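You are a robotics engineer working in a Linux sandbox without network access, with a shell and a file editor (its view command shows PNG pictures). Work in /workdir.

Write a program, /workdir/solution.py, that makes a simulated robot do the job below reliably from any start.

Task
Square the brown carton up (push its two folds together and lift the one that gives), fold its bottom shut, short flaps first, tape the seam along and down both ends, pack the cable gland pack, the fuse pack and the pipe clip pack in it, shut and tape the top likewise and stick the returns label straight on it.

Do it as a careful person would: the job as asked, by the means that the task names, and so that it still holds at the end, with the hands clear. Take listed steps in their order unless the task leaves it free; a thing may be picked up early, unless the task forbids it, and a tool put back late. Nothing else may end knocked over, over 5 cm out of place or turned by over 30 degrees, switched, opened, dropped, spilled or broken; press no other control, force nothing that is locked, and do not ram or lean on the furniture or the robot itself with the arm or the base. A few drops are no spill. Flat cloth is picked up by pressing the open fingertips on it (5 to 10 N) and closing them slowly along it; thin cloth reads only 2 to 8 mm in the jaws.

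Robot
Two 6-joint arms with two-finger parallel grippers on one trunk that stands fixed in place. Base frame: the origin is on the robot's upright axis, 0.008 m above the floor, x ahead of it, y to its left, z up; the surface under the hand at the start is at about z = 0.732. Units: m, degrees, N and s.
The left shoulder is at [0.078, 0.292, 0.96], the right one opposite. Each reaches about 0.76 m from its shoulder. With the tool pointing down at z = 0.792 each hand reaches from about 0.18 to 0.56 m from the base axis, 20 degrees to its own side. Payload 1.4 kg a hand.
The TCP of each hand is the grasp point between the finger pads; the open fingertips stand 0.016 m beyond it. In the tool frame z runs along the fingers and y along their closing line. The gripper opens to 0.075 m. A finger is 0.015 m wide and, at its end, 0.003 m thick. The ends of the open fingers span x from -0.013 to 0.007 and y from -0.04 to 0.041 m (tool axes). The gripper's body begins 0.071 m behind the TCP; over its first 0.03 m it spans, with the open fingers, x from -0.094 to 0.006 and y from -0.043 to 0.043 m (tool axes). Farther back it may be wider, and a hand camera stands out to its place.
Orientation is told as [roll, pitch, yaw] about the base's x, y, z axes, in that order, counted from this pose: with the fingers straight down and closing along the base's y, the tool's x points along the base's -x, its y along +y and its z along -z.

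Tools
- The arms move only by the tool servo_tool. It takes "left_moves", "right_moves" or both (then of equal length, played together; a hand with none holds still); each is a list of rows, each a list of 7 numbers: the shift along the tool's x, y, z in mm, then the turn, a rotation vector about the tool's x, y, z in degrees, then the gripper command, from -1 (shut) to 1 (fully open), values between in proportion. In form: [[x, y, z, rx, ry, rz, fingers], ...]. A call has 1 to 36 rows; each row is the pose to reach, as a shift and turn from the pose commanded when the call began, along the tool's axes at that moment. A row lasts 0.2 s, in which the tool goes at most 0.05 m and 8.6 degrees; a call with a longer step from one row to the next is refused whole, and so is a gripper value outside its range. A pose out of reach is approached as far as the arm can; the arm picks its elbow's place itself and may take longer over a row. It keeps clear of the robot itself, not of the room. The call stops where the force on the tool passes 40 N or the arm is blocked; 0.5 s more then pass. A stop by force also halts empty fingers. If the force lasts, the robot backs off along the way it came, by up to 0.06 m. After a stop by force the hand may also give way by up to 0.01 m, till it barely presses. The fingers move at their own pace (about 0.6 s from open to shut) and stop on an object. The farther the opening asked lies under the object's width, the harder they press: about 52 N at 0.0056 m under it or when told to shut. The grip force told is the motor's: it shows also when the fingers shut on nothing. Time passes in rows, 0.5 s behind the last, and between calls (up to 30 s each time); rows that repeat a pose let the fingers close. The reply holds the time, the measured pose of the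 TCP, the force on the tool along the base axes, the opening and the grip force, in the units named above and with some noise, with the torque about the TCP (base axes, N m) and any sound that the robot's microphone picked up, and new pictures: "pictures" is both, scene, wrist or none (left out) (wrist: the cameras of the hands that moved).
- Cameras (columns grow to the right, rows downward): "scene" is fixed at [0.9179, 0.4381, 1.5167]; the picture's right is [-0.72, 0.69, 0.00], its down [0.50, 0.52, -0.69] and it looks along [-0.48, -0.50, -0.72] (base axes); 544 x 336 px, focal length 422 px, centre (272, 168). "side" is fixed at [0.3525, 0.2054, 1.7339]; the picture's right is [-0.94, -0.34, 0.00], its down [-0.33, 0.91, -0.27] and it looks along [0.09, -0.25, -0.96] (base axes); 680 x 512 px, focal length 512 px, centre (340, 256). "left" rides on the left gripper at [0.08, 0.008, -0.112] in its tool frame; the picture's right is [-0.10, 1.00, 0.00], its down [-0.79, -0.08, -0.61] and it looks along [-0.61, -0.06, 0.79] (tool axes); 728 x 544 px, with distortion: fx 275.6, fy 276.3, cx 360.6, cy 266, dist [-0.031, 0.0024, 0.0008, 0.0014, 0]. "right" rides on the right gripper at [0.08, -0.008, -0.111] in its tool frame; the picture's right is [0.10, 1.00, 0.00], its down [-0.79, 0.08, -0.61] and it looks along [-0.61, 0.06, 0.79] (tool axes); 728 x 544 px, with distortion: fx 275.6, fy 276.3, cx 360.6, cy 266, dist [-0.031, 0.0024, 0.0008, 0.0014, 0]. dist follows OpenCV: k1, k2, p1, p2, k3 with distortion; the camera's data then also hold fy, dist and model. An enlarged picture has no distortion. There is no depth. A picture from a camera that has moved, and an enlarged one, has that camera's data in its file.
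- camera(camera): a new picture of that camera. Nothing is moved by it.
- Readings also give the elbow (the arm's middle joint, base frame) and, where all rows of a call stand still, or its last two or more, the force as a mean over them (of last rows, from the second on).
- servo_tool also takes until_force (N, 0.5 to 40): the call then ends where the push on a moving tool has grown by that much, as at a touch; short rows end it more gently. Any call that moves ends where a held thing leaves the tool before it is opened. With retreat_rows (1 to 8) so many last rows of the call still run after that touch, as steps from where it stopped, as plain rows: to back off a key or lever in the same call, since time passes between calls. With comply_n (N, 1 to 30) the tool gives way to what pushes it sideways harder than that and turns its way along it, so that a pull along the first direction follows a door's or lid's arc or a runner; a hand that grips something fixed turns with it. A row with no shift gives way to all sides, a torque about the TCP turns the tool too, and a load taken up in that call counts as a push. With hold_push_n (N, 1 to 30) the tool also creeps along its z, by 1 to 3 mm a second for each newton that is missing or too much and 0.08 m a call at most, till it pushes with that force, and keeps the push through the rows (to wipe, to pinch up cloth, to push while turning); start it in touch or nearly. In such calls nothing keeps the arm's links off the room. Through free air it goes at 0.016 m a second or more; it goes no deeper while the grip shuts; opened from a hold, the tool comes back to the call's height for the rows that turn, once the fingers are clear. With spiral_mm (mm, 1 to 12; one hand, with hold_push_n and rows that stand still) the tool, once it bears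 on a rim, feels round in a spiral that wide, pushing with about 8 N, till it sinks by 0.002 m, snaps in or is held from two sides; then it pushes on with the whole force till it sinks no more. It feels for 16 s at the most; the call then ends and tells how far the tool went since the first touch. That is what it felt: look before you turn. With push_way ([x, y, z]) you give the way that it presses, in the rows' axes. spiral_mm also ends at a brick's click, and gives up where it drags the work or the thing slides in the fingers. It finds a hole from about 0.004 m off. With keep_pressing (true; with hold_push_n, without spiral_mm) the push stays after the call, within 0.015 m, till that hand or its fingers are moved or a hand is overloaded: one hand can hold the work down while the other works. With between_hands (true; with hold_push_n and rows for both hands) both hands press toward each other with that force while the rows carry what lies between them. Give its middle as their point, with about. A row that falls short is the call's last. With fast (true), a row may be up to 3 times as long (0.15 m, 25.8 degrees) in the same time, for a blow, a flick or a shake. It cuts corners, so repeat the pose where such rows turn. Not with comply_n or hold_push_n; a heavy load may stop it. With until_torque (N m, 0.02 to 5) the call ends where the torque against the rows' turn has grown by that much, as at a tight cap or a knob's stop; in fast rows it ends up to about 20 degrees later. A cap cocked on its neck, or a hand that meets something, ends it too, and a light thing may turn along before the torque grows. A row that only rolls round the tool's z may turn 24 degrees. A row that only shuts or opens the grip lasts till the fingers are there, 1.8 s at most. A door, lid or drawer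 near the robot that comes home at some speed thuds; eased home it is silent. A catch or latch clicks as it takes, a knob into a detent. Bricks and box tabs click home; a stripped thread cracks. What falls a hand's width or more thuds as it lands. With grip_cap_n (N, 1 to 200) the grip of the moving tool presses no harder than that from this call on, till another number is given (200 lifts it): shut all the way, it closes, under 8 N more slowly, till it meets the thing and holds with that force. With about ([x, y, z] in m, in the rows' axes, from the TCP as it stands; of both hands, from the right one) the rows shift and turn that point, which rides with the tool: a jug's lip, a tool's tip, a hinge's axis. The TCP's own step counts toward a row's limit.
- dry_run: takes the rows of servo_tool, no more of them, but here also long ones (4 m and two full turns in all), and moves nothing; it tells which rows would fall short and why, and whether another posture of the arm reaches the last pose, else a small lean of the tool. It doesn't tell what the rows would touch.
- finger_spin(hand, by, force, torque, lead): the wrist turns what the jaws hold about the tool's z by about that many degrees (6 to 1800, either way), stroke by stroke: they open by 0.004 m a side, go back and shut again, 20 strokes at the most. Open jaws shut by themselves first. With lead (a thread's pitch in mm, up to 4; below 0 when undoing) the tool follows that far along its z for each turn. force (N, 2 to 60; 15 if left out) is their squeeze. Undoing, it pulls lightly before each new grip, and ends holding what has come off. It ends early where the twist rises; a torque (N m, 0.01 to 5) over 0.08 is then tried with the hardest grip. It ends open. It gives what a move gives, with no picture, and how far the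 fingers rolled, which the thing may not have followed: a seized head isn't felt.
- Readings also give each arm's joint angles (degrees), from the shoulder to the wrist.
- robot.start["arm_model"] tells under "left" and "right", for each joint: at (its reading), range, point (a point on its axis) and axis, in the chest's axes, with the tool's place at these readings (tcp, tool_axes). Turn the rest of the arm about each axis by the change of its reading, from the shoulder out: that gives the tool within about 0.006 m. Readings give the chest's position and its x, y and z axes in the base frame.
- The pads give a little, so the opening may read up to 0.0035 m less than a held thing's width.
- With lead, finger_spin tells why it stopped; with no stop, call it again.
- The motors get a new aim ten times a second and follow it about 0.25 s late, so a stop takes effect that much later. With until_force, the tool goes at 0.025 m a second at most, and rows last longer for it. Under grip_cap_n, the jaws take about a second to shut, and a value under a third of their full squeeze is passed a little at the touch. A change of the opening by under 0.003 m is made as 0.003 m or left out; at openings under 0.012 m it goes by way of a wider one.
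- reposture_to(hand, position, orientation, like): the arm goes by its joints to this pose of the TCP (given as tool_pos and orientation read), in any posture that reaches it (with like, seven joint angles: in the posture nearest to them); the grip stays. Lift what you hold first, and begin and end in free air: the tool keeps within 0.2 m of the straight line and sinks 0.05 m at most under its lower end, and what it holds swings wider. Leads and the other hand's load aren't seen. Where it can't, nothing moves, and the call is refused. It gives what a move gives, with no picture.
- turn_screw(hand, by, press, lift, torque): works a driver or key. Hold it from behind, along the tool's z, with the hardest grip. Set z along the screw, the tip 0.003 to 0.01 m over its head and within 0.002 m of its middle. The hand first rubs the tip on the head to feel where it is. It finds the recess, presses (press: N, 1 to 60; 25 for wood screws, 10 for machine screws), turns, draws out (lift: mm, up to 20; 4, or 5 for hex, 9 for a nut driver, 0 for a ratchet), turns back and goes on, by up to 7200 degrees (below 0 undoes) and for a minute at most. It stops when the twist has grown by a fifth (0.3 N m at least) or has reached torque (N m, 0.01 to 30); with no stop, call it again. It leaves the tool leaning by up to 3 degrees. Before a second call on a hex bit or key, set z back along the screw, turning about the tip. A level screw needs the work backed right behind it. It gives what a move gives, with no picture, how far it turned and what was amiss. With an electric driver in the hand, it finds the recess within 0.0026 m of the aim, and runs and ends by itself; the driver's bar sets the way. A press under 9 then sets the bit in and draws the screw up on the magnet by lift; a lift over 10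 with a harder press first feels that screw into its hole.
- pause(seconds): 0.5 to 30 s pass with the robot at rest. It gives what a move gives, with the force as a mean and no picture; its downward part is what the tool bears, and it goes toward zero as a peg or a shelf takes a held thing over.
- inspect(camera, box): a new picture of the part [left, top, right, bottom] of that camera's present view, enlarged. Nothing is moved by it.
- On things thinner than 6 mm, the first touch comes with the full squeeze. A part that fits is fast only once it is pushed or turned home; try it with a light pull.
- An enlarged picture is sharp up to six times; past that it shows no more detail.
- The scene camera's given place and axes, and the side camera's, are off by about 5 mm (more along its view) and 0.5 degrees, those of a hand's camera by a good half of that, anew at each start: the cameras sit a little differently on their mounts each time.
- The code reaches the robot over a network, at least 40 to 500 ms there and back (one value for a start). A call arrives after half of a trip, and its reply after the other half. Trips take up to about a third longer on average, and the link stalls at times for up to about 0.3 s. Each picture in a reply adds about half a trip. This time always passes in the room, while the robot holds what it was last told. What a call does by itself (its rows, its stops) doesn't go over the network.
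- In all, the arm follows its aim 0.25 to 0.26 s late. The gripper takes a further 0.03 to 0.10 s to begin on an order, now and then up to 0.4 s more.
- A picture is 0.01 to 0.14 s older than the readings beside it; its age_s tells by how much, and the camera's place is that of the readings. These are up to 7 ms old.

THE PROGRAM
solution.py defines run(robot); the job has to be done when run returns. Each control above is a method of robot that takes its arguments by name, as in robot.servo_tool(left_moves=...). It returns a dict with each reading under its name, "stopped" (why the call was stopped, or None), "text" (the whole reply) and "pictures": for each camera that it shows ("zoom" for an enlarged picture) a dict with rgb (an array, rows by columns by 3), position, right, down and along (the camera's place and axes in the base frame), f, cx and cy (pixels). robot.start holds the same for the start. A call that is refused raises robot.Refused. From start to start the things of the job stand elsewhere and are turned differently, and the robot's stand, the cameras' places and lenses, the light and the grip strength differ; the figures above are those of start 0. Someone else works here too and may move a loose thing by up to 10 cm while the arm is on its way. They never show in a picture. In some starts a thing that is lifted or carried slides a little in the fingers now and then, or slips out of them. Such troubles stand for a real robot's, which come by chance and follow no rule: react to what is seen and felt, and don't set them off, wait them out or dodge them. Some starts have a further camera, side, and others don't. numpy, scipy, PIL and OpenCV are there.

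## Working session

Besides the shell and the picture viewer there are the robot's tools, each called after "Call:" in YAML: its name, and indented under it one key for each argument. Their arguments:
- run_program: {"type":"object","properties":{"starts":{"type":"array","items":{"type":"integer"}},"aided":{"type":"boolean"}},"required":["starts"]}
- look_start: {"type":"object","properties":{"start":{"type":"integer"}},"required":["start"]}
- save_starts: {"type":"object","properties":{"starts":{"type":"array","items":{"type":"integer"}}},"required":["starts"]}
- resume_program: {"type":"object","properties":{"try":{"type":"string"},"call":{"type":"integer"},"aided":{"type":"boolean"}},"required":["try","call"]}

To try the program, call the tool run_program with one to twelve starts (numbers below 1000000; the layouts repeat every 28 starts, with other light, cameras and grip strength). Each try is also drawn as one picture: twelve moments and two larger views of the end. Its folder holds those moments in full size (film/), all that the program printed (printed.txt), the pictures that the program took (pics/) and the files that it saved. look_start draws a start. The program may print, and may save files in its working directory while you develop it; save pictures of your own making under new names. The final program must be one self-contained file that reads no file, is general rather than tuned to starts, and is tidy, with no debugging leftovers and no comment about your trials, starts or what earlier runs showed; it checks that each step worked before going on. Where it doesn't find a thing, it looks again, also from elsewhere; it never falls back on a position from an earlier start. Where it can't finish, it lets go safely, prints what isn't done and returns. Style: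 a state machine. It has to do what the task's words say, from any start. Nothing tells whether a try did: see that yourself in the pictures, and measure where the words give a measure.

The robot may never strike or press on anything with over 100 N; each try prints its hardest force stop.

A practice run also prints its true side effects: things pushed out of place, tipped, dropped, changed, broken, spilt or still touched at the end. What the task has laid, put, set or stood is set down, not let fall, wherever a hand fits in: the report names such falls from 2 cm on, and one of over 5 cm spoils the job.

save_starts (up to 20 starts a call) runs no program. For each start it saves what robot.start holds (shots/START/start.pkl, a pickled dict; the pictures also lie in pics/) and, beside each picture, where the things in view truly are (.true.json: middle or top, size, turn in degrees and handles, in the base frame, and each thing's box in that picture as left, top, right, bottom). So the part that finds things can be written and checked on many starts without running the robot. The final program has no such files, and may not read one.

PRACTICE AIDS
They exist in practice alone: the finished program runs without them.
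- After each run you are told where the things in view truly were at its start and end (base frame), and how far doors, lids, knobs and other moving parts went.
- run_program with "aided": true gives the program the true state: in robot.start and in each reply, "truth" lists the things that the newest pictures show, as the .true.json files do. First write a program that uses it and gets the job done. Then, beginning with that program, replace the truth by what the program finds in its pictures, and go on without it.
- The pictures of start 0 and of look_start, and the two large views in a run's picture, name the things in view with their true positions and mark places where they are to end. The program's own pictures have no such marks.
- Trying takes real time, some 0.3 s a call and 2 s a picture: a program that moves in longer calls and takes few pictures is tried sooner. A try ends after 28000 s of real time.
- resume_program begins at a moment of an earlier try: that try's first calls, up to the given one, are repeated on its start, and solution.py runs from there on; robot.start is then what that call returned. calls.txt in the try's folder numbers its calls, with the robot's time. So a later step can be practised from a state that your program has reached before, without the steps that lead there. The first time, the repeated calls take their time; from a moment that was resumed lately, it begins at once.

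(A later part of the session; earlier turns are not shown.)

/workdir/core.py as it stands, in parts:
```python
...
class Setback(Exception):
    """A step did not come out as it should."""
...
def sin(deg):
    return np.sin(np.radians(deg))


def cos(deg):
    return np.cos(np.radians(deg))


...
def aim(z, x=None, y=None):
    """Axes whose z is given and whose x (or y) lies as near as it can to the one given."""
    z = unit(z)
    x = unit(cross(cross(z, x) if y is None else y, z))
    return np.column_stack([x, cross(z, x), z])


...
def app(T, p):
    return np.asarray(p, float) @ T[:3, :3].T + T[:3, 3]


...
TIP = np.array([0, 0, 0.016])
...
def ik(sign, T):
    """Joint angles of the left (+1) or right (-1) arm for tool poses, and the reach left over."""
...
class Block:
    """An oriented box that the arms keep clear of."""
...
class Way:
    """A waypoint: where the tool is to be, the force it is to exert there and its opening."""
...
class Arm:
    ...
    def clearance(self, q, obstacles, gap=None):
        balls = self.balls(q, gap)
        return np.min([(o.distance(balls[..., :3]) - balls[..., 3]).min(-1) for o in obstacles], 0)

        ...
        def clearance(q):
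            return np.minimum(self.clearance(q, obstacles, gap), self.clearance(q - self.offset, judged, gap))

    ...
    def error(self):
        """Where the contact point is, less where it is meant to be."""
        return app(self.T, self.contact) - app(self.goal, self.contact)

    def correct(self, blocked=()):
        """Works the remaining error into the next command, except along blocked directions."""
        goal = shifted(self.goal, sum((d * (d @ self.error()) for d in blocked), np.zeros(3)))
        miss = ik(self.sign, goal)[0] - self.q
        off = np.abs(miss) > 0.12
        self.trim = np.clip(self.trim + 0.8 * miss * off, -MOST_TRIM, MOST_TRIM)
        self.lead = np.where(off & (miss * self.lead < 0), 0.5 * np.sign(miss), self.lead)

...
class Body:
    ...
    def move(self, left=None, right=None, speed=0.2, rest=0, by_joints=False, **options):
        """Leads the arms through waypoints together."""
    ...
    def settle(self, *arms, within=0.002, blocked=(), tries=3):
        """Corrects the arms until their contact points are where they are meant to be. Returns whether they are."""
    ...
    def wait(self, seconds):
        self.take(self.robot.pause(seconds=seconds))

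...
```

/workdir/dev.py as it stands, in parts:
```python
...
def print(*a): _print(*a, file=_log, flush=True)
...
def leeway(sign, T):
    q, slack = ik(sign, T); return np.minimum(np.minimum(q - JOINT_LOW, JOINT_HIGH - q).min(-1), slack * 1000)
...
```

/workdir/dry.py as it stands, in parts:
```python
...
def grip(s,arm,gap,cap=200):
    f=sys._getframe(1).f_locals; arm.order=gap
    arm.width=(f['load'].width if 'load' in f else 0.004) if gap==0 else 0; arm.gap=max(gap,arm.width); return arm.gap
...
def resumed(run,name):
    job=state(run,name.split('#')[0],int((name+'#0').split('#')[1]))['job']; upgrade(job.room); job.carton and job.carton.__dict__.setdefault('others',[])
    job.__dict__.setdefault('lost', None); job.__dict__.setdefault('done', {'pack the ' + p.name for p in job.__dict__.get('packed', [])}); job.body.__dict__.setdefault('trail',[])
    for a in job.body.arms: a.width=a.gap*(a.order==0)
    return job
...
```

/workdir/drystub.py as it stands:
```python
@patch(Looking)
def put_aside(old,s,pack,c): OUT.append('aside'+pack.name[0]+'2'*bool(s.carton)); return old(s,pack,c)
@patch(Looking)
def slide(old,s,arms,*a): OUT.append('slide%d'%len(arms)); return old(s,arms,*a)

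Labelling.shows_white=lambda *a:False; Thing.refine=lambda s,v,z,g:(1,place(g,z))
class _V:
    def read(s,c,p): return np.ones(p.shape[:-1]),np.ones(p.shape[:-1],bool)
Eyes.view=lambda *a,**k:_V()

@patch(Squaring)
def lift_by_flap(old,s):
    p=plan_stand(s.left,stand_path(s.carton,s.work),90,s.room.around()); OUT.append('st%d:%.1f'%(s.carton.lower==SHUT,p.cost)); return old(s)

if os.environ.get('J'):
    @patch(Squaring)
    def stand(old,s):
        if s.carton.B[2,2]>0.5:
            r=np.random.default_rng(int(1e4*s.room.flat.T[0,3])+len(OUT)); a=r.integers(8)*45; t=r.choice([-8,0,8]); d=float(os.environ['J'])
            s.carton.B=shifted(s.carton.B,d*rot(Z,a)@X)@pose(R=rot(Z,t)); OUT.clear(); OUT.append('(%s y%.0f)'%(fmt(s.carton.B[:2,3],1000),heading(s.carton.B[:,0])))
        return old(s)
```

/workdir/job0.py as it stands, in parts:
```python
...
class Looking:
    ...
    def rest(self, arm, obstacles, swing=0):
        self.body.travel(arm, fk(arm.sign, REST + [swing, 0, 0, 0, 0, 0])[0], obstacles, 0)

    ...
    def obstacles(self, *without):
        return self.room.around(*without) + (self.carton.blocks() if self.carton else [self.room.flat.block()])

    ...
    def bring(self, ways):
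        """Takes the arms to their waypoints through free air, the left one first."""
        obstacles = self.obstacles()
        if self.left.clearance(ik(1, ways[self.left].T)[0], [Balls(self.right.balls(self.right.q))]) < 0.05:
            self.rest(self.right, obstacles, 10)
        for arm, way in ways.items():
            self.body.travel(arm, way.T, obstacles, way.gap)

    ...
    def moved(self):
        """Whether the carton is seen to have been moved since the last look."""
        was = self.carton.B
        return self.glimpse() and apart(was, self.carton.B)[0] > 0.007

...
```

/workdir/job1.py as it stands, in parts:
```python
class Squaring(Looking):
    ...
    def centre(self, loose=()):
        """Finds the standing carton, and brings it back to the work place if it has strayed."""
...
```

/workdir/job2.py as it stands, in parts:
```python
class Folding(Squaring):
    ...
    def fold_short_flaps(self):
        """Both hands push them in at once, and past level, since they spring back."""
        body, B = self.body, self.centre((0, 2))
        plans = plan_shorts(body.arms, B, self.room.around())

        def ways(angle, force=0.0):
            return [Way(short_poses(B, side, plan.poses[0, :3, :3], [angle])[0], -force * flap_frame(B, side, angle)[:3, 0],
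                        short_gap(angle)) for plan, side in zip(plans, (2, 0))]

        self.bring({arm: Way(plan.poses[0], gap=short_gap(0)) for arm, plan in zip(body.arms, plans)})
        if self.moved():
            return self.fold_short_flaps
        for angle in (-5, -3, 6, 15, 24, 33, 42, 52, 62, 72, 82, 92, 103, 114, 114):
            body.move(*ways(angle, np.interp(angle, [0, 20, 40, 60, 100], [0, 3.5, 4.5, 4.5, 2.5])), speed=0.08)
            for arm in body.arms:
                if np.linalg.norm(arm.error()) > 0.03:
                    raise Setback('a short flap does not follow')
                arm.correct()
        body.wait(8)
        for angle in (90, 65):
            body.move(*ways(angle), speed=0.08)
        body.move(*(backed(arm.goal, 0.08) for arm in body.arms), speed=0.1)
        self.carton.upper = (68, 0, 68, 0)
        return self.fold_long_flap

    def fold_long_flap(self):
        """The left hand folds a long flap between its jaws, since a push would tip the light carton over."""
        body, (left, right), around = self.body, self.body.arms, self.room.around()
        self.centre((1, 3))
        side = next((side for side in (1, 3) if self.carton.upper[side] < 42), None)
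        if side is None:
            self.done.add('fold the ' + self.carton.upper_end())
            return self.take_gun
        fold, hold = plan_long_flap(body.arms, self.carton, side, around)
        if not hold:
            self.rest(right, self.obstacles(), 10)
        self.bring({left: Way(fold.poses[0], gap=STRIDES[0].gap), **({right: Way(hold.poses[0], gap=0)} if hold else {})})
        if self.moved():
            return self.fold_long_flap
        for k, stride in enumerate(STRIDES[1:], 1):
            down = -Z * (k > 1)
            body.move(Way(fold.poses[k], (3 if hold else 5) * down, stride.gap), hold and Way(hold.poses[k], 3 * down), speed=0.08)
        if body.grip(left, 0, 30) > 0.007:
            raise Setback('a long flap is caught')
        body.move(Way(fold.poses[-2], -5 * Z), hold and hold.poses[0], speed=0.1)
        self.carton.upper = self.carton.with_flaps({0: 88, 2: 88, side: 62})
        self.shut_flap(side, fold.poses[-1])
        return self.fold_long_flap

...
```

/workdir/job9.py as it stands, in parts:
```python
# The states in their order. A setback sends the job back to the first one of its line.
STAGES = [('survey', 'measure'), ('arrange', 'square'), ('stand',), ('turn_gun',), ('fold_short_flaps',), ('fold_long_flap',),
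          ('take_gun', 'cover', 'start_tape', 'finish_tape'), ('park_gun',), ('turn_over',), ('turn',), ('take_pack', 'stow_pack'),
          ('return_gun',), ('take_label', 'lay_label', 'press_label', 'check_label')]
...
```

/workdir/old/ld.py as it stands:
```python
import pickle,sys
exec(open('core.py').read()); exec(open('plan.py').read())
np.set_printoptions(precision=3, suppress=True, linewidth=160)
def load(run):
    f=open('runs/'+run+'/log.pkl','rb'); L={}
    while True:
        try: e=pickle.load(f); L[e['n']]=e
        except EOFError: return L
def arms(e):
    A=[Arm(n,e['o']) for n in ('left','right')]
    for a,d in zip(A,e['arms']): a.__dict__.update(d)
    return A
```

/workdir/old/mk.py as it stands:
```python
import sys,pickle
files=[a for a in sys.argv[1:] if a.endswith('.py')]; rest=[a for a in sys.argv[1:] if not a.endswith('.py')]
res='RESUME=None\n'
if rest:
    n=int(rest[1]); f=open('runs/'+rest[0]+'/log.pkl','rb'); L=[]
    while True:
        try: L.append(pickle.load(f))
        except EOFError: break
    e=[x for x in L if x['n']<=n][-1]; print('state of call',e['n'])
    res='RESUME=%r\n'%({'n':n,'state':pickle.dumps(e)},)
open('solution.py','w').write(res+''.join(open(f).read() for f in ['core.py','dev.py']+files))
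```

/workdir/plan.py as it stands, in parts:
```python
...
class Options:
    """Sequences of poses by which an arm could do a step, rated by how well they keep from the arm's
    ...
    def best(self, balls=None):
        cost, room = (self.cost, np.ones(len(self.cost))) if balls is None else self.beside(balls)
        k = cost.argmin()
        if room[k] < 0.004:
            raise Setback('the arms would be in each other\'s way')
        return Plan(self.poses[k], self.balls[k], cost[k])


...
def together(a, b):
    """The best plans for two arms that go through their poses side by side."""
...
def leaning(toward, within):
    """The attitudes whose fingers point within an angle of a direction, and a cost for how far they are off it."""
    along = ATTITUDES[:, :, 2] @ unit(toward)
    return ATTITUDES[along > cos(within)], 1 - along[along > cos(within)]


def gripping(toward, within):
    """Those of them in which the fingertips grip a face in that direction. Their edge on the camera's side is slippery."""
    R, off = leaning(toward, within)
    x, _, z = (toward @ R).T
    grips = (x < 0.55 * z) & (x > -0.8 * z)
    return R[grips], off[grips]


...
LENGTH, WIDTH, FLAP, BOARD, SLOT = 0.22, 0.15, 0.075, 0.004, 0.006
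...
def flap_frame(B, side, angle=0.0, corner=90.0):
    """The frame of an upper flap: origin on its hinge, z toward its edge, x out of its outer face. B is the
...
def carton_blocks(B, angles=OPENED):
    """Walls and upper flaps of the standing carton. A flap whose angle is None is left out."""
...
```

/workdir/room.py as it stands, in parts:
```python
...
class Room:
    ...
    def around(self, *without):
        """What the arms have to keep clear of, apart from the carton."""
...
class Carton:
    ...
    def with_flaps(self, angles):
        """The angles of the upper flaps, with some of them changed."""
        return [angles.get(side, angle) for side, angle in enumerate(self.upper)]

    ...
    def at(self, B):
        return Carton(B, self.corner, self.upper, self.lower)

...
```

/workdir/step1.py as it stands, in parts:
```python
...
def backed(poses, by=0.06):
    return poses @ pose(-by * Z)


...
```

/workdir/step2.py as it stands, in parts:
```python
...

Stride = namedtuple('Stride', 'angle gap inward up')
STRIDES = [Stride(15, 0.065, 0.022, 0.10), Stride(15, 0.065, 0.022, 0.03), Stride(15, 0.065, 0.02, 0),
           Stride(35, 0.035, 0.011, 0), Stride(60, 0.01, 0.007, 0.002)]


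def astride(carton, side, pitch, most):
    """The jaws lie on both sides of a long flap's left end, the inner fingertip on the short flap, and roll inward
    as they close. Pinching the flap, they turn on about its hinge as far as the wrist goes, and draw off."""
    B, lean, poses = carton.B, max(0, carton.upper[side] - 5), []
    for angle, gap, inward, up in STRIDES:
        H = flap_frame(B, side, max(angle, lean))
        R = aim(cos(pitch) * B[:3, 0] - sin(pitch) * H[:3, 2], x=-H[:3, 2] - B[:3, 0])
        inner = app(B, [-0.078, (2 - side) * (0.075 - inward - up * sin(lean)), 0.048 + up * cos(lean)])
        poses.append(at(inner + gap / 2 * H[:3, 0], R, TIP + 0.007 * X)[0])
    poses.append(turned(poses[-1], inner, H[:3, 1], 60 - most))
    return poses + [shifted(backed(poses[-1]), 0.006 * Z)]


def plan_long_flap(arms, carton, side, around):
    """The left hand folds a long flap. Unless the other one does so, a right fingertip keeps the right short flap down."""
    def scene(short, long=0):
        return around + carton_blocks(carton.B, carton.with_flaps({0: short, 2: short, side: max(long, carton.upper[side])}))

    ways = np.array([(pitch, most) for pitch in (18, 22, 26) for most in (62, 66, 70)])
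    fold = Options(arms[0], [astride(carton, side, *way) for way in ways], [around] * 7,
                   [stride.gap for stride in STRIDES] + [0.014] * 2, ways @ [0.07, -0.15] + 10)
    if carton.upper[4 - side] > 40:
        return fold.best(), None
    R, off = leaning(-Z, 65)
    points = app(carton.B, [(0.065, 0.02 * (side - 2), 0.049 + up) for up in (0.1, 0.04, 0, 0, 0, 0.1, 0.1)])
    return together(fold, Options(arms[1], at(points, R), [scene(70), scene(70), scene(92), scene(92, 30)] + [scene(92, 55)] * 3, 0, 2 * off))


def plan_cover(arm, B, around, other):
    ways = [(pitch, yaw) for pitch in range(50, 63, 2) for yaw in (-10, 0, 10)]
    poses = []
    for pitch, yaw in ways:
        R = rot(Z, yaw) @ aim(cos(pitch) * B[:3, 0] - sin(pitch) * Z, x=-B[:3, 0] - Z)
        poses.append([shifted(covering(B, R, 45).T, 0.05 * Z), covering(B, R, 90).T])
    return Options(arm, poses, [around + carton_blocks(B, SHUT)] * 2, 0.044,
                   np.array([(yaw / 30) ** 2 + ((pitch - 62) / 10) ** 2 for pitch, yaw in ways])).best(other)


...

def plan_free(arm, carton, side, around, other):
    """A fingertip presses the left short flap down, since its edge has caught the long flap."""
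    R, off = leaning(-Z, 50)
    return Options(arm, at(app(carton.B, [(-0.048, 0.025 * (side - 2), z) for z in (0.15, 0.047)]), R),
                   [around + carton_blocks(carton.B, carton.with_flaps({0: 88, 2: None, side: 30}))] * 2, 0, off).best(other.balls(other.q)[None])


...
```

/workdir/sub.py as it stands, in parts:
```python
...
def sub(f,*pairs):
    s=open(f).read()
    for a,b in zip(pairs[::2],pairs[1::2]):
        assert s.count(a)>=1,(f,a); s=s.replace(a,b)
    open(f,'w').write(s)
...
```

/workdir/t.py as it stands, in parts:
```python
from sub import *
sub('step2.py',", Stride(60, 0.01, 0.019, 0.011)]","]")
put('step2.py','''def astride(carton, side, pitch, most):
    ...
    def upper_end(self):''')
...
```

```bash
cd /workdir && cat sub.py && cat room.py && grep -n "def centre" -A22 job1.py
```

```text
import re
def sub(f,*pairs):
    s=open(f).read()
    for a,b in zip(pairs[::2],pairs[1::2]):
        assert s.count(a)>=1,(f,a); s=s.replace(a,b)
    open(f,'w').write(s)
def put(f,code):
    """replace (or append) the functions/methods given in code"""
    s=open(f).read(); ind=re.match(r'\n*( *)',code).group(1)
    for part in re.split(r'\n+(?=%s(?:def|class) )'%ind,code.strip('\n')):
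        head=re.match(r' *(?:def|class) \w+',part).group()
        m=re.search(r'^%s\b.*?(?=\n+ {0,%d}\S|\n*\Z)'%(re.escape(head),len(ind)),s,re.M|re.S)
        s=s[:m.start()]+part+s[m.end():] if m else s.rstrip('\n')+('\n\n' if ind else '\n\n\n')+part+'\n'
    open(f,'w').write(s)


# ---------------------------------------------------------------- the things on the table

def disc(radius, middle):
    return np.array([(radius * cos(a), radius * sin(a), 0) for a in range(0, 360, 18)]) + middle


class Thing:
    """Something that stands on the table: the pieces of it that show a colour, the box that encloses it,
    and the stretch of table and the turns in which it is looked for."""

    def __init__(self, name, colour, pieces, size, middle, region, yaws, load=None):
        self.name, self.colour, self.pieces, self.region, self.yaws = name, colour, pieces, region, yaws
        self.size, self.middle, self.load = np.array(size), np.array([*middle, size[2] / 2]), load
        self.T = self.held = None

    def burden(self, arm, held):
        """Tells an arm that it holds the thing, with the tool at this pose in the thing's frame."""
        H, load = inv(held), self.load
        arm.carry(load.weight, app(H, load.middle), app(H, load.contact), np.column_stack([app(H, load.balls[:, :3]), load.balls[:, 3]]))
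        return arm

    def find_hold(self, view, tool, held):
        """Between the jaws the thing can have slid. Returns the tool's pose in its frame, or None if it is not made out.
        Nothing can be told while the hand hides its main piece."""
        def shape(x):
            return [app(tool @ inv(held @ pose(x[:3], rot(Z, x[3]))), piece) for piece in self.pieces]

        if app(inv(held), self.pieces[0].mean(0))[0] < -0.05:
            return held
        x, share = max((fit([view], shape, self.colour, (along, 0, out, 0), (0.02, 0.004, 0.02, 3), (0.016, 0.008, 0.004, 0.003))
                        for along, out in ((0, 0), (0.02, 0), (-0.02, 0), (0, -0.02))), key=lambda found: found[1])
        return held @ pose(x[:3] * [1, 0, 1]) if share > 0.5 else None

    def block(self, T=None):
        return Block(self.T if T is None else T, self.size, self.middle)

    def refine(self, views, z, guess, reaches=(0.016, 0.008, 0.004)):
        x, share = fit(views, lambda x: [app(place(x, z), piece) for piece in self.pieces], self.colour, guess,
                       (0.02, 0.02, 10), reaches)
        return share, place(x, z)

    def candidates(self, views, z, region):
        corners = np.concatenate(self.pieces)
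        extent = np.sqrt(np.ptp(corners[:, 0]) * np.ptp(corners[:, 1]))
        step = 0.02 if extent > 0.2 else 0.008
        spots = patches(views, self.colour, *region, z + min(0.08, 0.9 * corners[:, 2].max()), extent)
        radius = 5 * step + np.linalg.norm(self.middle[:2]) * 1.5
        return sorted((search(views, self.pieces, self.colour, np.array([*spot[:2], z]), radius, step, self.yaws)
                       for spot in spots), key=lambda found: -found[0])

    def find(self, views, z, enough=0.55):
        """Looks for the thing where it was last, then anywhere. Returns whether it was found."""
        tries = []
        if self.T is not None:
            tries.append(self.refine(views, z, [*self.T[:2, 3], heading(self.T[:, 0])]))
        if not tries or tries[0][0] < 0.8:
            tries += [self.refine(views, z, x) for _, x in self.candidates(views, z, self.region)[:1]]
        share, T = max(tries, key=lambda found: found[0], default=(0, None))
        if share > enough:
            self.T = T
        return share > enough


LEFT_PART, MIDDLE_PART = ((0.1, -0.25), (0.9, 0.65)), ((0.25, -0.45), (0.7, 0.2))
RIGHT_PART, BACK_PART = ((0.1, -0.85), (0.85, -0.2)), ((0.45, -0.5), (1.0, 0.45))
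FLAT = pose((0, 0, 0.0066), rot(X, 90))
LABEL_HEIGHT = 0.0755
HUB, HANDLE = disc(0.0365, (-0.001, 0.009, 0.054)), cuboid((0.126, 0.02, 0.029), (-0.125, -0.02, 0.03))
SLANT = pose(R=rot(X, -29.5))
ROLLER = np.array([0.105, -0.0555, 0.029])

# What matters in carrying a thing: its weight and middle, its working point, balls that enclose it, its width
# between the jaws, and how wide they open and how hard they grip for it.
Load = namedtuple('Load', 'weight middle contact balls width gap force')
GUN = Load(4.3, [0, -0.01, 0.029], ROLLER,
           np.array([(0.03 * cos(a), 0.009 + 0.03 * sin(a), 0.029, 0.031) for a in range(0, 360, 60)]
                    + [(0.07, -0.04, 0.029, 0.028), (0.092, -0.05, 0.015, 0.016), (0.092, -0.05, 0.043, 0.016)]
                    + [(x, -0.02, 0.029, 0.018) for x in (-0.08, -0.11, -0.14, -0.17)]), 0.022, 0.05, 200)


def pack_load(size):
    radius = size[2] / 2
    balls = [(x, y, radius, radius) for x in np.linspace(-1, 1, 4) * (size[0] / 2 - 0.7 * radius)
             for y in np.array([-1, 1]) * (size[1] / 2 - 0.7 * radius)]
    return Load(1.0, radius * Z, radius * Z, np.array(balls), size[1], OPEN, 25)


class Room:
    """The table and what stands on it."""

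    def __init__(self):
        self.z, self.edge = 0.74, None
        self.flat = Thing('carton', 'brown', carton_pieces(FLAT, corner=2), (0.37, 0.25, 0.013), (0, 0),
                          MIDDLE_PART, range(-170, 1, 10))
        self.gun = Thing('tape gun', 'blue', [HUB, HANDLE], (0.307, 0.125, 0.058), (-0.038, -0.003),
                         RIGHT_PART, range(-64, 65, 8), GUN)
        self.label = Thing('returns label', 'white', [cuboid((0.076, 0.114, 0.0002), (0, 0, LABEL_HEIGHT))],
                           (0.12, 0.118, 0.075), (0, 0.026), LEFT_PART, range(-180, 0, 10))
        self.leaflet = Thing('leaflet', 'white', [app(SLANT, cuboid((0.42, 0.002, 0.303), (0, 0, 0.1515)))],
                             (0.42, 0.193, 0.265), (0, 0.0965), BACK_PART, range(-140, -39, 5))
        self.packs = [Thing(name, colour, [cuboid(size, (0, 0, size[2] / 2))], size, (0, 0), LEFT_PART, range(0, 180, 12), pack_load(size))
                      for name, colour, size in (('cable gland pack', 'yellow', (0.1, 0.054, 0.04)),
                                                 ('pipe clip pack', 'red', (0.095, 0.05, 0.038)),
                                                 ('fuse pack', 'green', (0.078, 0.054, 0.02)))]

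    def around(self, *without):
        """What the arms have to keep clear of, apart from the carton."""
        blocks = [Block(pose((0.5, 0, self.z - 0.1)), (2, 3, 0.2)),
                  Block(self.leaflet.T @ SLANT, (0.42, 0.1, 0.31), (0, 0.05, 0.155))]
        if self.label not in without:
            blocks.append(Block(self.label.T, (0.076, 0.114, 0.002), (0, 0, LABEL_HEIGHT)))
        loose = [thing for thing in [self.gun] + self.packs if thing not in without and thing.T is not None and thing.held is None]
        return blocks + [thing.block() for thing in [self.label] + loose]

    def find_edge(self, views):
        """Finds the table's front edge, as a frame whose x points onto the table."""
        spots = grid((0, -0.7), (0.8, 0.6), 0.005, self.z)
        light, seen = np.moveaxis([view.read('light', spots) for view in views], 1, 0)
        light = np.ma.median(np.ma.masked_array(light, seen == 0), 0).filled(np.nan).astype(np.float32)
        light[self.flat.block().distance(spots) < 0.01] = np.nan
        lines, middle = grid((-0.3, -0.4), (-0.11, 0.55), 0.005, 0), self.flat.T[:3, 3]
        best = (0, -0.15, 0)
        for turn in range(-45, 46):
            outer, inner = (sample(light, (app(pose(middle, rot(Z, turn)), lines + d * X) - spots[0, 0]) / 0.005, np.nan)
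                            for d in (-0.01, 0.01))
            score = np.nansum(np.clip(outer - inner, -0.04, 0.04), 0)
            best = max(best, (score.max(), lines[0, score.argmax(), 0], turn))
        self.edge = pose(middle, rot(Z, best[2])) @ pose(best[1] * X)

    def inset(self, points):
        """How far points are from the table's front edge."""
        return app(inv(self.edge), points)[..., 0]


class Carton:
    """The opened carton: its frame, the angle at its corners and the angles of its upper and lower flaps. From
    being lifted until it is seen again, there are other poses in which it may have come to rest."""

    def __init__(self, B, corner=90.0, upper=OPENED, lower=OPENED):
        self.B, self.corner, self.upper, self.lower, self.others = B, corner, upper, lower, []

    def pieces(self):
        return carton_pieces(self.B, self.upper, self.lower, self.corner)

    def ends(self):
        """How far down and up it extends in its own frame."""
        return [sign * (0.0525 + 0.074 * max(0, cos(min(angles)))) for sign, angles in ((-1, self.lower), (1, self.upper))]

    def with_flaps(self, angles):
        """The angles of the upper flaps, with some of them changed."""
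        return [angles.get(side, angle) for side, angle in enumerate(self.upper)]

    def upper_end(self):
        return 'top' if self.lower == SHUT else 'bottom'

    def at(self, B):
        return Carton(B, self.corner, self.upper, self.lower)

    def blocks(self):
        """One block round the carton and its flaps."""
        foot, top = self.ends()
        return [Block(self.B, (0.228 + WIDTH * abs(cos(self.corner)), 0.008 + WIDTH * sin(self.corner), top - foot), (top + foot) / 2 * Z)]

    def find(self, views, loose):
        """Fits the carton to the views, near where it was or else up to a hand's width from there. Returns the
        share of its outline that agrees, or 0 if that is too small."""
        loose = list(loose)

        def state(x):
            upper = np.array(self.upper, float)
            upper[loose] = x[4:]
            return pose((*x[:2], self.B[2, 3]), rot(Z, x[2]) @ self.B[:3, :3]), upper, self.lower, x[3]

        def refined(x):
            return fit(views, lambda x: carton_pieces(*state(x)), 'brown', [*x, self.corner, *np.array(self.upper)[loose]],
                       [0.02, 0.02, 10, 6] + [12] * len(loose), (0.024, 0.012, 0.006, 0.004))

        x, share = refined([*self.B[:2, 3], 0])
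        if share < 0.75:
            pieces = [piece - self.B[:3, 3] for piece in self.pieces()]
            other = refined(search(views, pieces, 'brown', self.B[:3, 3], 0.12, 0.015, range(-35, 36, 7))[1])
            x, share = max((x, share), other, key=lambda found: found[1])
        if share > 0.55:
            self.B, self.upper, _, self.corner = state(x)
        return share * (share > 0.55)


# ---------------------------------------------------------------- calibration

def nudge(x):
    return pose(x[:3], Rotation.from_rotvec(x[3:], degrees=True).as_matrix())


Shot = namedtuple('Shot', 'camera tool view')


def calibrate(shots, pieces, guess):
    """Finds the errors of the arms and of the camera mounts under which all shots show the flat carton in
    one place. Returns them with that place (x, y, yaw, z), and corrects the shots' views."""
    signs, cameras = {'left': 1, 'right': -1}, sorted({shot.camera for shot in shots})
    spread = np.array([1, 1, 1, 2, 2, 2, 0.004, 0.004, 0.004] * 2 + [0.003, 0.003, 0.004, 0.4, 0.4, 0.4] * len(cameras)
                      + [0.05, 0.05, 10, 0.01])
    x = start = np.r_[np.zeros(len(spread) - 4), guess]
    seats = np.array([inv(shot.tool) @ shot.view.T for shot in shots])
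    taken = {name: [shot.camera == name for shot in shots] for name in signs}
    joints = {name: ik(signs[name], np.array([shot.tool for shot in shots])[taken[name]])[0] for name in signs}

    def unpack(x):
        errors = {name: (v[:6], v[6:]) for name, v in zip(signs, x[:18].reshape(2, 9))}
        mounts = {camera: nudge(v) for camera, v in zip(cameras, x[18:-4].reshape(-1, 6))}
        tools = np.tile(pose(), (len(shots), 1, 1))
        for name, (offset, shift) in errors.items():
            tools[taken[name]] = pose(shift) @ fk(signs[name], joints[name] + offset)[0]
        poses = tools @ seats @ [mounts[shot.camera] for shot in shots]
        return errors, mounts, poses, app(place(x[-4:], x[-1]), pieces)

    def match(view, placed, reaches):
        def shape(v):
            return app(view.T @ nudge(v) @ inv(view.T), placed)

        v, share = fit([view], shape, 'brown', np.zeros(6), [0.02] * 3 + [6] * 3, reaches)
        rays, ends, _ = view.edges(shape(v), 'brown', 0.004)
        good = (np.abs(misses(view.T, np.concatenate(shape(v)), rays, ends)) < 0.002) & (share > 0.6)
        return rays[good], ends[good]

    def off(x):
        poses, placed = unpack(x)[2:]
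        return np.concatenate([misses(T, np.concatenate(placed), *seen) for T, seen in zip(poses, found)])

    for reaches in ((0.04, 0.02, 0.008, 0.004), (0.01, 0.004)):
        found = [match(shot.view, unpack(x)[3], reaches) for shot in shots]
        x = least_squares(lambda x: np.r_[np.arcsinh(off(x) / 0.005), (x - start) / spread], x, x_scale=spread, max_nfev=15).x
        for shot, T in zip(shots, unpack(x)[2]):
            shot.view.T = T
    if np.mean([len(rays) > 0 for rays, _ in found]) < 0.75 or np.percentile(np.abs(off(x)), 90) > 0.004:
        raise Setback('the pictures do not agree on where the carton lies')
    return *unpack(x)[:2], x[-4:]
124:    def centre(self, loose=()):
125-        """Finds the standing carton, and brings it back to the work place if it has strayed."""
126-        for _ in range(3):
127-            B = self.locate(loose)
128-            if np.linalg.norm((B - self.work)[:2, 3] - [0.01, 0]) < 0.04 and -7 < heading(B[:, 0]) - heading(self.work[:, 0]) < 10:
129-                break
130-            if self.carton.lower == OPENED and max(self.carton.upper) < 30:
131-                self.lift_by_flap()
132-            else:
133-                height = -self.carton.ends()[0]
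134-                self.lift_by_walls(0.02 * Z, height + 0.023, shifted(self.work, height * Z))
135-        return self.carton.B
```

```bash
cd /workdir && cat > e.py <<'EOF'
from sub import *
import re
s=open('step2.py').read()
s=s[:s.index("Stride = namedtuple")]+'''Stride = namedtuple('Stride', 'angle gap inward up')
STRIDES = [Stride(15, 0.065, 0.022, 0.10), Stride(15, 0.065, 0.022, 0.03), Stride(15, 0.065, 0.02, 0), Stride(35, 0.035, 0.011, 0),
           Stride(60, 0.01, 0.007, 0.002), Stride(35, 0, 0.002, 0.008), Stride(35, 0.05, 0.014, 0.007)]


def astride(carton, side, pitch):
    """The jaws lie on both sides of a long flap's left end, the inner fingertip on the short flap, and roll inward
    as they close. Then they roll back until the flap is slack, open and draw off."""
    B, lean, poses = carton.B, max(0, carton.upper[side] - 5), []
    for angle, gap, inward, up in STRIDES:
        H = flap_frame(B, side, max(angle, lean))
        R = aim(cos(pitch) * B[:3, 0] - sin(pitch) * H[:3, 2], x=-H[:3, 2] - B[:3, 0])
        inner = app(B, [-0.078, (2 - side) * (0.075 - inward - up * sin(lean)), 0.048 + up * cos(lean)])
        poses.append(at(inner + gap / 2 * H[:3, 0], R, TIP + 0.007 * X)[0])
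    return poses + [backed(poses[-1])]


def plan_long_flap(arms, carton, side, around):
    """The left hand folds a long flap. Unless the other one does so, a right fingertip keeps the right short flap down."""
    def scene(short, long=0):
        return around + carton_blocks(carton.B, carton.with_flaps({0: short, 2: short, side: max(long, carton.upper[side])}))

    facing = Block(flap_frame(carton.B, 4 - side, carton.upper[4 - side]), (BOARD, LENGTH, FLAP), (0, 0, FLAP / 2))
    fold = Options(arms[0], [astride(carton, side, pitch) for pitch in (14, 18, 22, 26)], [around + [facing]] * 8,
                   [stride.gap for stride in STRIDES + STRIDES[-1:]], 0.3 * np.arange(4))
    if carton.upper[4 - side] > 22:
        return fold.best(), None
    R, off = leaning(-Z, 65)
    points = app(carton.B, [(0.065, 0.02 * (side - 2), 0.049 + up) for up in (0.1, 0.04, 0, 0, 0, 0, 0, 0.1)])
    return together(fold, Options(arms[1], at(points, R), [scene(70), scene(70), scene(92), scene(92, 30)] + [scene(92, 55)] * 4, 0, 2 * off))


def long_poses(B, side, R, stages):
    """A fingertip is so far off a long flap that stands at such an angle."""
    return at([app(flap_frame(B, side, angle), [off, 0.01, 0.058]) for angle, off in stages], R)


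def plan_longs(arms, carton, around):
    options, B = [], carton.B
    for arm, side in zip(arms, (1, 3)):
        stages = ((carton.upper[side], 0.03), (60, 0.002), (90, 0.002), (52, 0.04))
        R, off = gripping(-flap_frame(B, side, 65)[:3, 0], 50)
        scenes = [around + carton_blocks(B, (88, angle, 88, angle)) for angle, _ in stages]
        options.append(Options(arm, long_poses(B, side, R, stages), scenes, 0, 2 * off))
    return together(*options)


'''+s[s.index("def plan_cover"):s.index("def plan_free")].rstrip()+'\n'
open('step2.py','w').write(s)
s=open('job2.py').read()
s=s[:s.index("    def fold_long_flap")]+'''    def push_flaps(self, ways, angles, seconds):
        """Both hands lead two facing flaps through these angles, and hold them at the last one for the folds to set."""
        for angle in angles:
            self.body.move(*ways(angle), speed=0.08)
            for arm in self.body.arms:
                if np.linalg.norm(arm.error()) > 0.03:
                    raise Setback('a flap does not follow')
                arm.correct()
        self.body.wait(seconds)

    def fold_long_flap(self):
        """The left hand folds a long flap half way between its jaws, since a push would shove the light carton away.
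        That one goes first which the right short flap leans toward."""
        body, (left, right) = self.body, self.body.arms
        self.centre((1, 3))
        sides = [side for side in (1, 3) if self.carton.upper[side] <= 22]
        if not sides:
            return self.shut_long_flaps
        side = sides[-1 if self.carton.upper_end() == 'top' else 0]
        fold, hold = plan_long_flap(body.arms, self.carton, side, self.room.around())
        if not hold:
            self.rest(right, self.obstacles(), 10)
        self.bring({left: Way(fold.poses[0], gap=STRIDES[0].gap), **({right: Way(hold.poses[0], gap=0)} if hold else {})})
        if self.moved():
            return self.fold_long_flap
        for k, stride in enumerate(STRIDES[1:], 1):
            if not stride.gap:
                if body.grip(left, 0, 30) > 0.007:
                    raise Setback('a long flap is caught')
                body.wait(4)
            down = -3 * Z * (k > 1)
            body.move(Way(fold.poses[k], down * (stride.up < 0.005), stride.gap), hold and Way(hold.poses[k], down), speed=0.08)
        body.move(fold.poses[-1], hold and hold.poses[-1], speed=0.1)
        self.carton.upper = self.carton.with_flaps({0: 85, 2: 85, side: 32})
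        return self.fold_long_flap

    def shut_long_flaps(self):
        """Both hands push them shut at once. Let go, they spring back only part of the way."""
        body, B, upper = self.body, self.carton.B, self.carton.upper
        plans = plan_longs(body.arms, self.carton, self.room.around())

        def ways(angle, off=0.002):
            force = np.interp(angle, [30, 55, 90], [0, 4, 5.5]) * (off < 0.003)
            return [Way(long_poses(B, side, plan.poses[0, :3, :3], [(max(angle, upper[side]), off)])[0],
                        -force * flap_frame(B, side, angle)[:3, 0], 0) for plan, side in zip(plans, (1, 3))]

        self.bring(dict(zip(body.arms, ways(0, 0.03))))
        if self.moved():
            return self.fold_long_flap
        body.move(*ways(0, 0.008), speed=0.06)
        body.settle(*body.arms, tries=1)
        self.push_flaps(ways, (34, 42, 50, 59, 69, 80, 90, 90), 6)
        body.move(*map(list, zip(ways(52, 0.005), ways(52, 0.04))), speed=0.06)
        self.carton.upper = (88, 52, 88, 52)
        self.done.add('fold the ' + self.carton.upper_end())
        return self.take_gun
'''
open('job2.py','w').write(s)
sub('job2.py','''        def ways(angle, force=0.0):
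''','''        def ways(angle, pushing=True):
            force = np.interp(angle, [0, 20, 40, 60, 100], [0, 3.5, 4.5, 4.5, 2.5]) * pushing
''','''        for angle in (-5, -3, 6, 15, 24, 33, 42, 52, 62, 72, 82, 92, 103, 114, 114):
            body.move(*ways(angle, np.interp(angle, [0, 20, 40, 60, 100], [0, 3.5, 4.5, 4.5, 2.5])), speed=0.08)
            for arm in body.arms:
                if np.linalg.norm(arm.error()) > 0.03:
                    raise Setback('a short flap does not follow')
                arm.correct()
        body.wait(8)
''','''        self.push_flaps(ways, (-5, -3, 6, 15, 24, 33, 42, 52, 62, 72, 82, 92, 103, 114, 114), 8)
''','body.move(*ways(angle), speed=0.08)\n        body.move(*(backed','body.move(*ways(angle, False), speed=0.08)\n        body.move(*(backed')
sub('job9.py',"('fold_long_flap',),\n","\n          ('fold_long_flap', 'shut_long_flaps'),\n",", \n",",\n")
EOF
python3 e.py && sed -n 3,8p job9.py && cat dry.py da && time ./da 0,5,9,12,16,20,22,26
```

```text
# The states in their order. A setback sends the job back to the first one of its line.
STAGES = [('survey', 'measure'), ('arrange', 'square'), ('stand',), ('turn_gun',), ('fold_short_flaps',),
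          ('fold_long_flap', 'shut_long_flaps'),
          ('take_gun', 'cover', 'start_tape', 'finish_tape'), ('park_gun',), ('turn_over',), ('turn',), ('take_pack', 'stow_pack'),
          ('return_gun',), ('take_label', 'lay_label', 'press_label', 'check_label')]
TASKS = ['square the carton', 'fold the bottom', 'tape the bottom', 'pack the cable gland pack', 'pack the fuse pack',
"""dry.py RUN state [as] | dry.py L[,L..]|all [dz] : run the job with perfect arms and eyes"""
import os; os.environ['OMP_NUM_THREADS']='1'
exec(open('ld.py').read())
OUT=[]
def play(s,rows,options):
    for a in rows[0]:
        a.T=a.told=a.goal; a.command=rows[-1][a][0]; a.q=ik(a.sign,a.T)[0]
        a.gap=max(a.order,getattr(a,'width',0))
        if a.order>0.011: a.width=0; a.gap=a.order
        l=leeway(a.sign,np.array([r[a][0] for r in rows])).min()
        if l<0.01: OUT.append('reach(%s %s %.0f)'%([f for f in traceback.extract_stack() if f.name not in ('play','move','go')][-1].name,a.name[0],l))
    s.heard='rip snap'; return True
Body.play=play; Body.wait=lambda s,t:None
def grip(s,arm,gap,cap=200):
    f=sys._getframe(1).f_locals; arm.order=gap
    arm.width=(f['load'].width if 'load' in f else 0.004) if gap==0 else 0; arm.gap=max(gap,arm.width); return arm.gap
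Body.grip=grip
Eyes.view=lambda *a,**k:None; Eyes.close_ups=lambda *a:[]; Looking.glances=lambda *a:[]
Carton.find=Thing.find=lambda *a,**k:True; Thing.find_hold=lambda s,*a:a[2]
if os.path.exists('drystub.py'): exec(open('drystub.py').read())
def go(job,name,until=()):
    OUT.clear(); st=getattr(job,name); t=time.time()
    try:
        while st and st.__name__ not in until: name=st.__name__; st=st()
        r='ok'
    except Setback as e: r='SETBACK %s %s'%(e,'>'.join(dict.fromkeys(f.name for f in traceback.extract_tb(e.__traceback__)[2:] if f.name[0] not in '<_')))
    return '%s %s %.0fs %s'%(name,r,time.time()-t,' '.join(dict.fromkeys(OUT)))
def fresh(L,dz=0):
    class R: start=pickle.load(open(glob.glob('shots/*/start.pkl')[0],'rb'))
    job=Job(R); job.room=room=upgrade(loads(open('lay.pkl','rb').read())[L]); dz=0.737+dz-room.z; room.z+=dz
    for t in [room.flat,room.gun,room.label,room.leaflet]+room.packs: t.T=shifted(t.T,dz*Z)
    for a in job.body.arms: a.goal=a.T=a.told=a.command=fk(a.sign,REST)[0]; a.q=REST
    return job
def resumed(run,name):
    job=state(run,name.split('#')[0],int((name+'#0').split('#')[1]))['job']; upgrade(job.room); job.carton and job.carton.__dict__.setdefault('others',[])
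    job.__dict__.setdefault('lost', None); job.__dict__.setdefault('done', {'pack the ' + p.name for p in job.__dict__.get('packed', [])}); job.body.__dict__.setdefault('trail',[])
    for a in job.body.arms: a.width=a.gap*(a.order==0)
    return job
def one(a):
    try: return '%d %s'%(a[0],go(fresh(*a),'arrange'))
    except Exception: return '%d %s'%(a[0],str([(f.name,f.lineno) for f in traceback.extract_tb(sys.exc_info()[2])][-2:])+repr(sys.exc_info()[1]))
if __name__=='__main__' and len(sys.argv)>1:
    A=sys.argv[1:]
    if '_' in A[0]:
        print(go(resumed(*A[:2]),A[-1].split('#')[0]))
    else:
        import multiprocessing as mp
        with mp.Pool() as p: print('\n'.join(p.map(one,[(L,float((A+[0])[1])) for L in (sorted(loads(open('lay.pkl','rb').read())) if A[0]=='all' else map(int,A[0].split(',')))],1)))
#!/bin/sh
python3 dry.py "$@" | sed 's/check_label ok [0-9]*s//; s/st[01]:[012]\.[0-9]//g; s/aside. //g; s/slide2 //; s/reach([a-z_]* r -[0-9])//g; s/SETBACK //' | tr '\n' ';' | tr -s ' ' | cut -c1-2500
0 fold_long_flap the left arm has no room plan_long_flap 8s ;5 fold_long_flap the left arm has no room plan_long_flap 8s ;9 fold_long_flap the left arm has no room plan_long_flap 7s ;12 fold_long_flap the left arm has no room plan_long_flap 8s ;16 ;20 fold_long_flap the left arm has no room plan_long_flap 7s ;22 fold_long_flap the left arm has no room plan_long_flap 8s ;26 ;
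real	0m39.686s
user	1m7.805s
sys	0m0.719s
```

```bash
cd /workdir && cat > t.py <<'EOF'
exec(open('dry.py').read().split("if __name__")[0])
job=resumed('104_start72','fold_long_flaps'); c=job.carton; arm=job.left
for side,other in ((1,0),(3,32),(3,0),(1,32)):
    c.upper=[85,0,85,0]; c.upper[4-side]=other
    facing = Block(flap_frame(c.B, 4 - side, c.upper[4 - side]), (BOARD, LENGTH-SLOT, FLAP), (0, 0, FLAP / 2))
    for pitch in (10,14,18,22,26):
        P=np.array(astride(c,side,pitch)); q=ik(1,P)[0]
        print(side,other,pitch,arm.leeway(P).round(0),np.array([1000*arm.clearance(q[k],[facing],s.gap) for k,s in enumerate(STRIDES+STRIDES[-1:])]).round(0))
EOF
python3 t.py
```

```text
1 0 10 [42. 33. 30. 26. 13. 26. 29. 17.] [109.  89.  84.  62.  43.  62.  60.  95.]
1 0 14 [46. 36. 33. 31. 18. 31. 32. 20.] [109.  87.  81.  58.  36.  56.  55.  87.]
1 0 18 [50. 39. 36. 34. 24. 33. 35. 24.] [109.  86.  80.  54.  29.  50.  52.  79.]
1 0 22 [55. 43. 40. 37. 30. 37. 38. 28.] [110.  85.  79.  50.  21.  45.  49.  72.]
1 0 26 [60. 48. 44. 40. 36. 40. 42. 33.] [110.  85.  79.  46.  15.  41.  48.  65.]
3 32 10 [43. 34. 32. 26. 13. 26. 30. 17.] [80. 57. 52. 30. 22. 35. 31. 82.]
3 32 14 [47. 37. 34. 31. 18. 31. 32. 21.] [81. 56. 49. 25. 14. 29. 26. 75.]
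3 32 18 [51. 41. 37. 34. 23. 34. 35. 24.] [82. 55. 47. 21.  6. 23. 23. 68.]
3 32 22 [56. 45. 41. 37. 29. 37. 38. 28.] [83. 53. 45. 18. -1. 17. 21. 62.]
3 32 26 [61. 49. 45. 40. 35. 40. 42. 33.] [84. 53. 44. 17. -6. 13. 21. 56.]
3 0 10 [43. 34. 32. 26. 13. 26. 30. 17.] [109.  89.  84.  62.  43.  62.  60.  95.]
3 0 14 [47. 37. 34. 31. 18. 31. 32. 21.] [109.  87.  81.  58.  36.  56.  55.  87.]
3 0 18 [51. 41. 37. 34. 23. 34. 35. 24.] [109.  86.  80.  54.  29.  50.  52.  79.]
3 0 22 [56. 45. 41. 37. 29. 37. 38. 28.] [110.  85.  79.  50.  21.  45.  49.  72.]
3 0 26 [61. 49. 45. 40. 35. 40. 42. 33.] [110.  85.  79.  46.  15.  41.  48.  65.]
1 32 10 [42. 33. 30. 26. 13. 26. 29. 17.] [80. 57. 52. 30. 22. 35. 31. 82.]
1 32 14 [46. 36. 33. 31. 18. 31. 32. 20.] [81. 56. 49. 25. 14. 29. 26. 75.]
1 32 18 [50. 39. 36. 34. 24. 33. 35. 24.] [82. 55. 47. 21.  6. 23. 23. 68.]
1 32 22 [55. 43. 40. 37. 30. 37. 38. 28.] [83. 53. 45. 18. -1. 17. 21. 62.]
1 32 26 [60. 48. 44. 40. 36. 40. 42. 33.] [84. 53. 44. 17. -6. 13. 21. 56.]
```

```bash
cd /workdir && cat > e.py <<'EOF'
from sub import *
sub('step2.py','''    facing = Block(flap_frame(carton.B, 4 - side, carton.upper[4 - side]), (BOARD, LENGTH, FLAP), (0, 0, FLAP / 2))
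''','','[around + [facing]] * 8','[around] * 8')
EOF
python3 e.py; ./da 0,5,9,12,16,20,22,26; python3 mk.py until=start_tape 104_start72 fold_long_flaps as=fold_long_flap
```

```text
0 ;5 ;9 ;12 ;16 ;20 ;22 ;26 ;
resume 104_start72 217
```

Call:
resume_program:
  try: "104_start72"
  call: 217
  aided: true

```text
start 72: the program ran to its end; ended at 394 s after 93 calls; force stops 0; side effects: pk carton back is still touched; pk carton left bottom is still touched; pk carton back bottom is still touched; picture: runs/106_start72/film.png
truly, at the start (base frame, m): brown carton middle [0.505, -0.146, 0.751], turned -111.0 degrees; cable gland pack middle [0.361, 0.223, 0.769], turned -94.0 degrees; brown carton inside top [0.463, -0.13, 0.828], turned -111.0 degrees; fuse pack middle [0.491, 0.052, 0.759], turned -177.0 degrees; pipe clip pack middle [0.499, 0.215, 0.768], turned 175.0 degrees; returns label middle [0.615, 0.075, 0.824], turned -99.0 degrees; brown carton back bottom flap middle [0.368, -0.254, 0.76], turned to 0.0 degrees (shut 90.0, open 0.0); brown carton front bottom flap middle [0.422, -0.114, 0.751], turned to 0.0 degrees (shut 90.0, open 0.0); brown carton left bottom flap middle [0.438, -0.083, 0.757], turned to 0.0 degrees (shut 90.0, open 0.0); brown carton back wall middle [0.451, -0.286, 0.76], turned to 178.0 degrees (shut 90.0, open 0.0); brown carton left wall middle [0.517, -0.113, 0.757], turned to 2.0 degrees (shut 90.0, open 0.0); brown carton back top flap middle [0.534, -0.318, 0.76], turned to 0.0 degrees (shut 90.0, open 0.0); brown carton front top flap middle [0.588, -0.178, 0.751], turned to 0.0 degrees (shut 90.0, open 0.0); brown carton left top flap middle [0.597, -0.144, 0.757], turned to 0.0 degrees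 (shut 90.0, open 0.0)
truly, at the end (base frame, m): brown carton middle [0.385, 0.142, 0.977], turned 1.0 degrees; cable gland pack middle [0.312, 0.249, 0.769], turned -132.0 degrees; brown carton inside top [0.392, 0.227, 1.001], turned 1.0 degrees; fuse pack middle [0.599, 0.377, 0.759], turned 166.0 degrees; pipe clip pack middle [0.498, 0.239, 0.768], turned 164.0 degrees; returns label middle [0.615, 0.075, 0.824], turned -99.0 degrees; brown carton left bottom flap middle [0.324, 0.229, 1.032], turned to 81.2 degrees (shut 90.0, open 0.0); brown carton left wall middle [0.272, 0.215, 0.995], turned to 90.3 degrees (shut 90.0, open 0.0); brown carton back bottom flap middle [0.398, 0.302, 1.026], turned to 15.8 degrees (shut 90.0, open 0.0); brown carton back wall middle [0.371, 0.291, 0.943], turned to 89.7 degrees (shut 90.0, open 0.0); brown carton left top flap middle [0.246, 0.195, 0.916], turned to 0.0 degrees (shut 90.0, open 0.0); brown carton front bottom flap middle [0.412, 0.162, 1.059], turned to -1.3 degrees (shut 90.0, open 0.0); brown carton back top flap middle [0.344, 0.269, 0.861], turned to 1.4 degrees (shut 90.0, open 0.0); brown carton right bottom flap middle [0.465, 0.23, 0.987], turned to 78.4 degrees (shut 90.0, open 0.0); brown carton right wall middle [0.484, 0.218, 0.925], turned to 90.3 degrees (shut 90.0, open 0.0); brown carton front top flap middle [0.358, 0.12, 0.895], turned to -1.3 degrees (shut 90.0, open 0.0)
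truly, parts that move: brown carton back bottom flap turns from 90 (shut) to 0 (open) degrees: 0 at the start, -1.4 to 60 on the way, 15.8 at the end; brown carton front bottom flap turns from 90 (shut) to 0 (open) degrees: 0 at the start, -1.5 to 0 on the way, -1.3 at the end; brown carton left bottom flap turns from 90 (shut) to 0 (open) degrees: 0 at the start, 0 to 111.6 on the way, 81.2 at the end; brown carton back wall turns from 90 (shut) to 0 (open) degrees: 178 at the start, 87.6 to 178 on the way, 89.7 at the end; brown carton left wall turns from 90 (shut) to 0 (open) degrees: 2 at the start, 2 to 92.4 on the way, 90.3 at the end; brown carton back top flap turns from 90 (shut) to 0 (open) degrees: 0 at the start, -1.4 to 1.4 on the way, 1.4 at the end; brown carton front top flap turns from 90 (shut) to 0 (open) degrees: 0 at the start, -1.3 to 5.4 on the way, -1.3 at the end; brown carton left top flap turns from 90 (shut) to 0 (open) degrees: 0 at the start, 0 to 0 on the way, 0 at the end
```

```bash
cd /workdir && ./lg 106_72 217 250 peFg | tr '|' '\n' | cut -c1-170
```

```text
~ 227 carton 0.8730703259005146 4 share 0.87 414,-87,875 y-44.6 c87 68,-1,68,-0 w87 lb69 rb70 @420,-86,876 y-46 t90 
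 228 fold_long_flap lp419,26,964 0,2,-4 F1,-1,-0 g65 rp447,-148,962 1,0,-2 F0,0,1 g0 
 229 lp419,27,934 -2,1,-4 F2,-1,-4 g65 rp441,-149,920 -5,-1,-4 F1,0,-4 g0 lb97 rb96 @420,-87,876 
 230 lp416,23,936 2,4,-3 F-8,5,1 g35 rp442,-148,919 -4,0,-4 F1,0,-4 g0 bb9 @421,-87,876 
 !STOP 231 stopped in row 6 (left hand): the held thing left the tool; the commanded pose is now the measured one 
 232 lp407,15,932 0,3,-1 F-4,2,-2 g10 rp443,-149,917 -3,-1,-7 F1,0,-4 g0 bb47 lb89 rb101 @422,-93,878 y-44 
 233 grip lp406,15,930 -1,3,-3 F-3,2,-2 g3 bb56 lb90 rb102 @422,-92,879 
 235 fold_long_flap lp410,16,934 1,1,-2 F4,-3,-2 g3 rp442,-149,916 -4,-1,-8 F0,0,-3 g0 w88 bb35 lb85 rb99 @422,-92,876 
 236 lp417,23,947 1,2,-3 F6,-4,-2 g50 rp442,-149,916 -4,-1,-8 F0,0,-3 g0 w87 bb29 rb98 @418,-98,876 y-42 
 237 lp368,58,955 -1,2,-7 F-2,1,1 g50 rp442,-146,1021 -4,2,-3 F1,-1,-0 g0 w88 bb27 lb84 rb88 @369,-61,880 y-43 t88 
 = 237 fold_long_flap 25s wall 88 bbf=27 lbf=84 rbf=88 @369,-61,880 y-43 t88 
 ~ 241 carton 0.6076794657762938 4 share 0.61 363,-62,875 y-41.5 c88 85,26,85,-3 
 ~ 247 carton 0.0 4 share 0.37 363,-62,875 y-41.5 c88 85,26,85,-3 w90 bb56 lb102 @292,-92,881 y-45 t84 
 248 settle lp269,14,933 11,-16,38 F-3,1,-11 g10 rp470,-154,895 2,1,-0 F0,0,-0 g0 w91 bb58 lb103 rb87 @291,-90,880 t85 
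 249 lp269,13,929 11,-17,34 F-5,0,-12 g10 rp470,-155,895 2,0,1 F-2,-1,0 g0 @290,-91,879 y-46 
 250 lp269,12,928 11,-18,33 F-6,0,-12 g10 @290,-92,879
```

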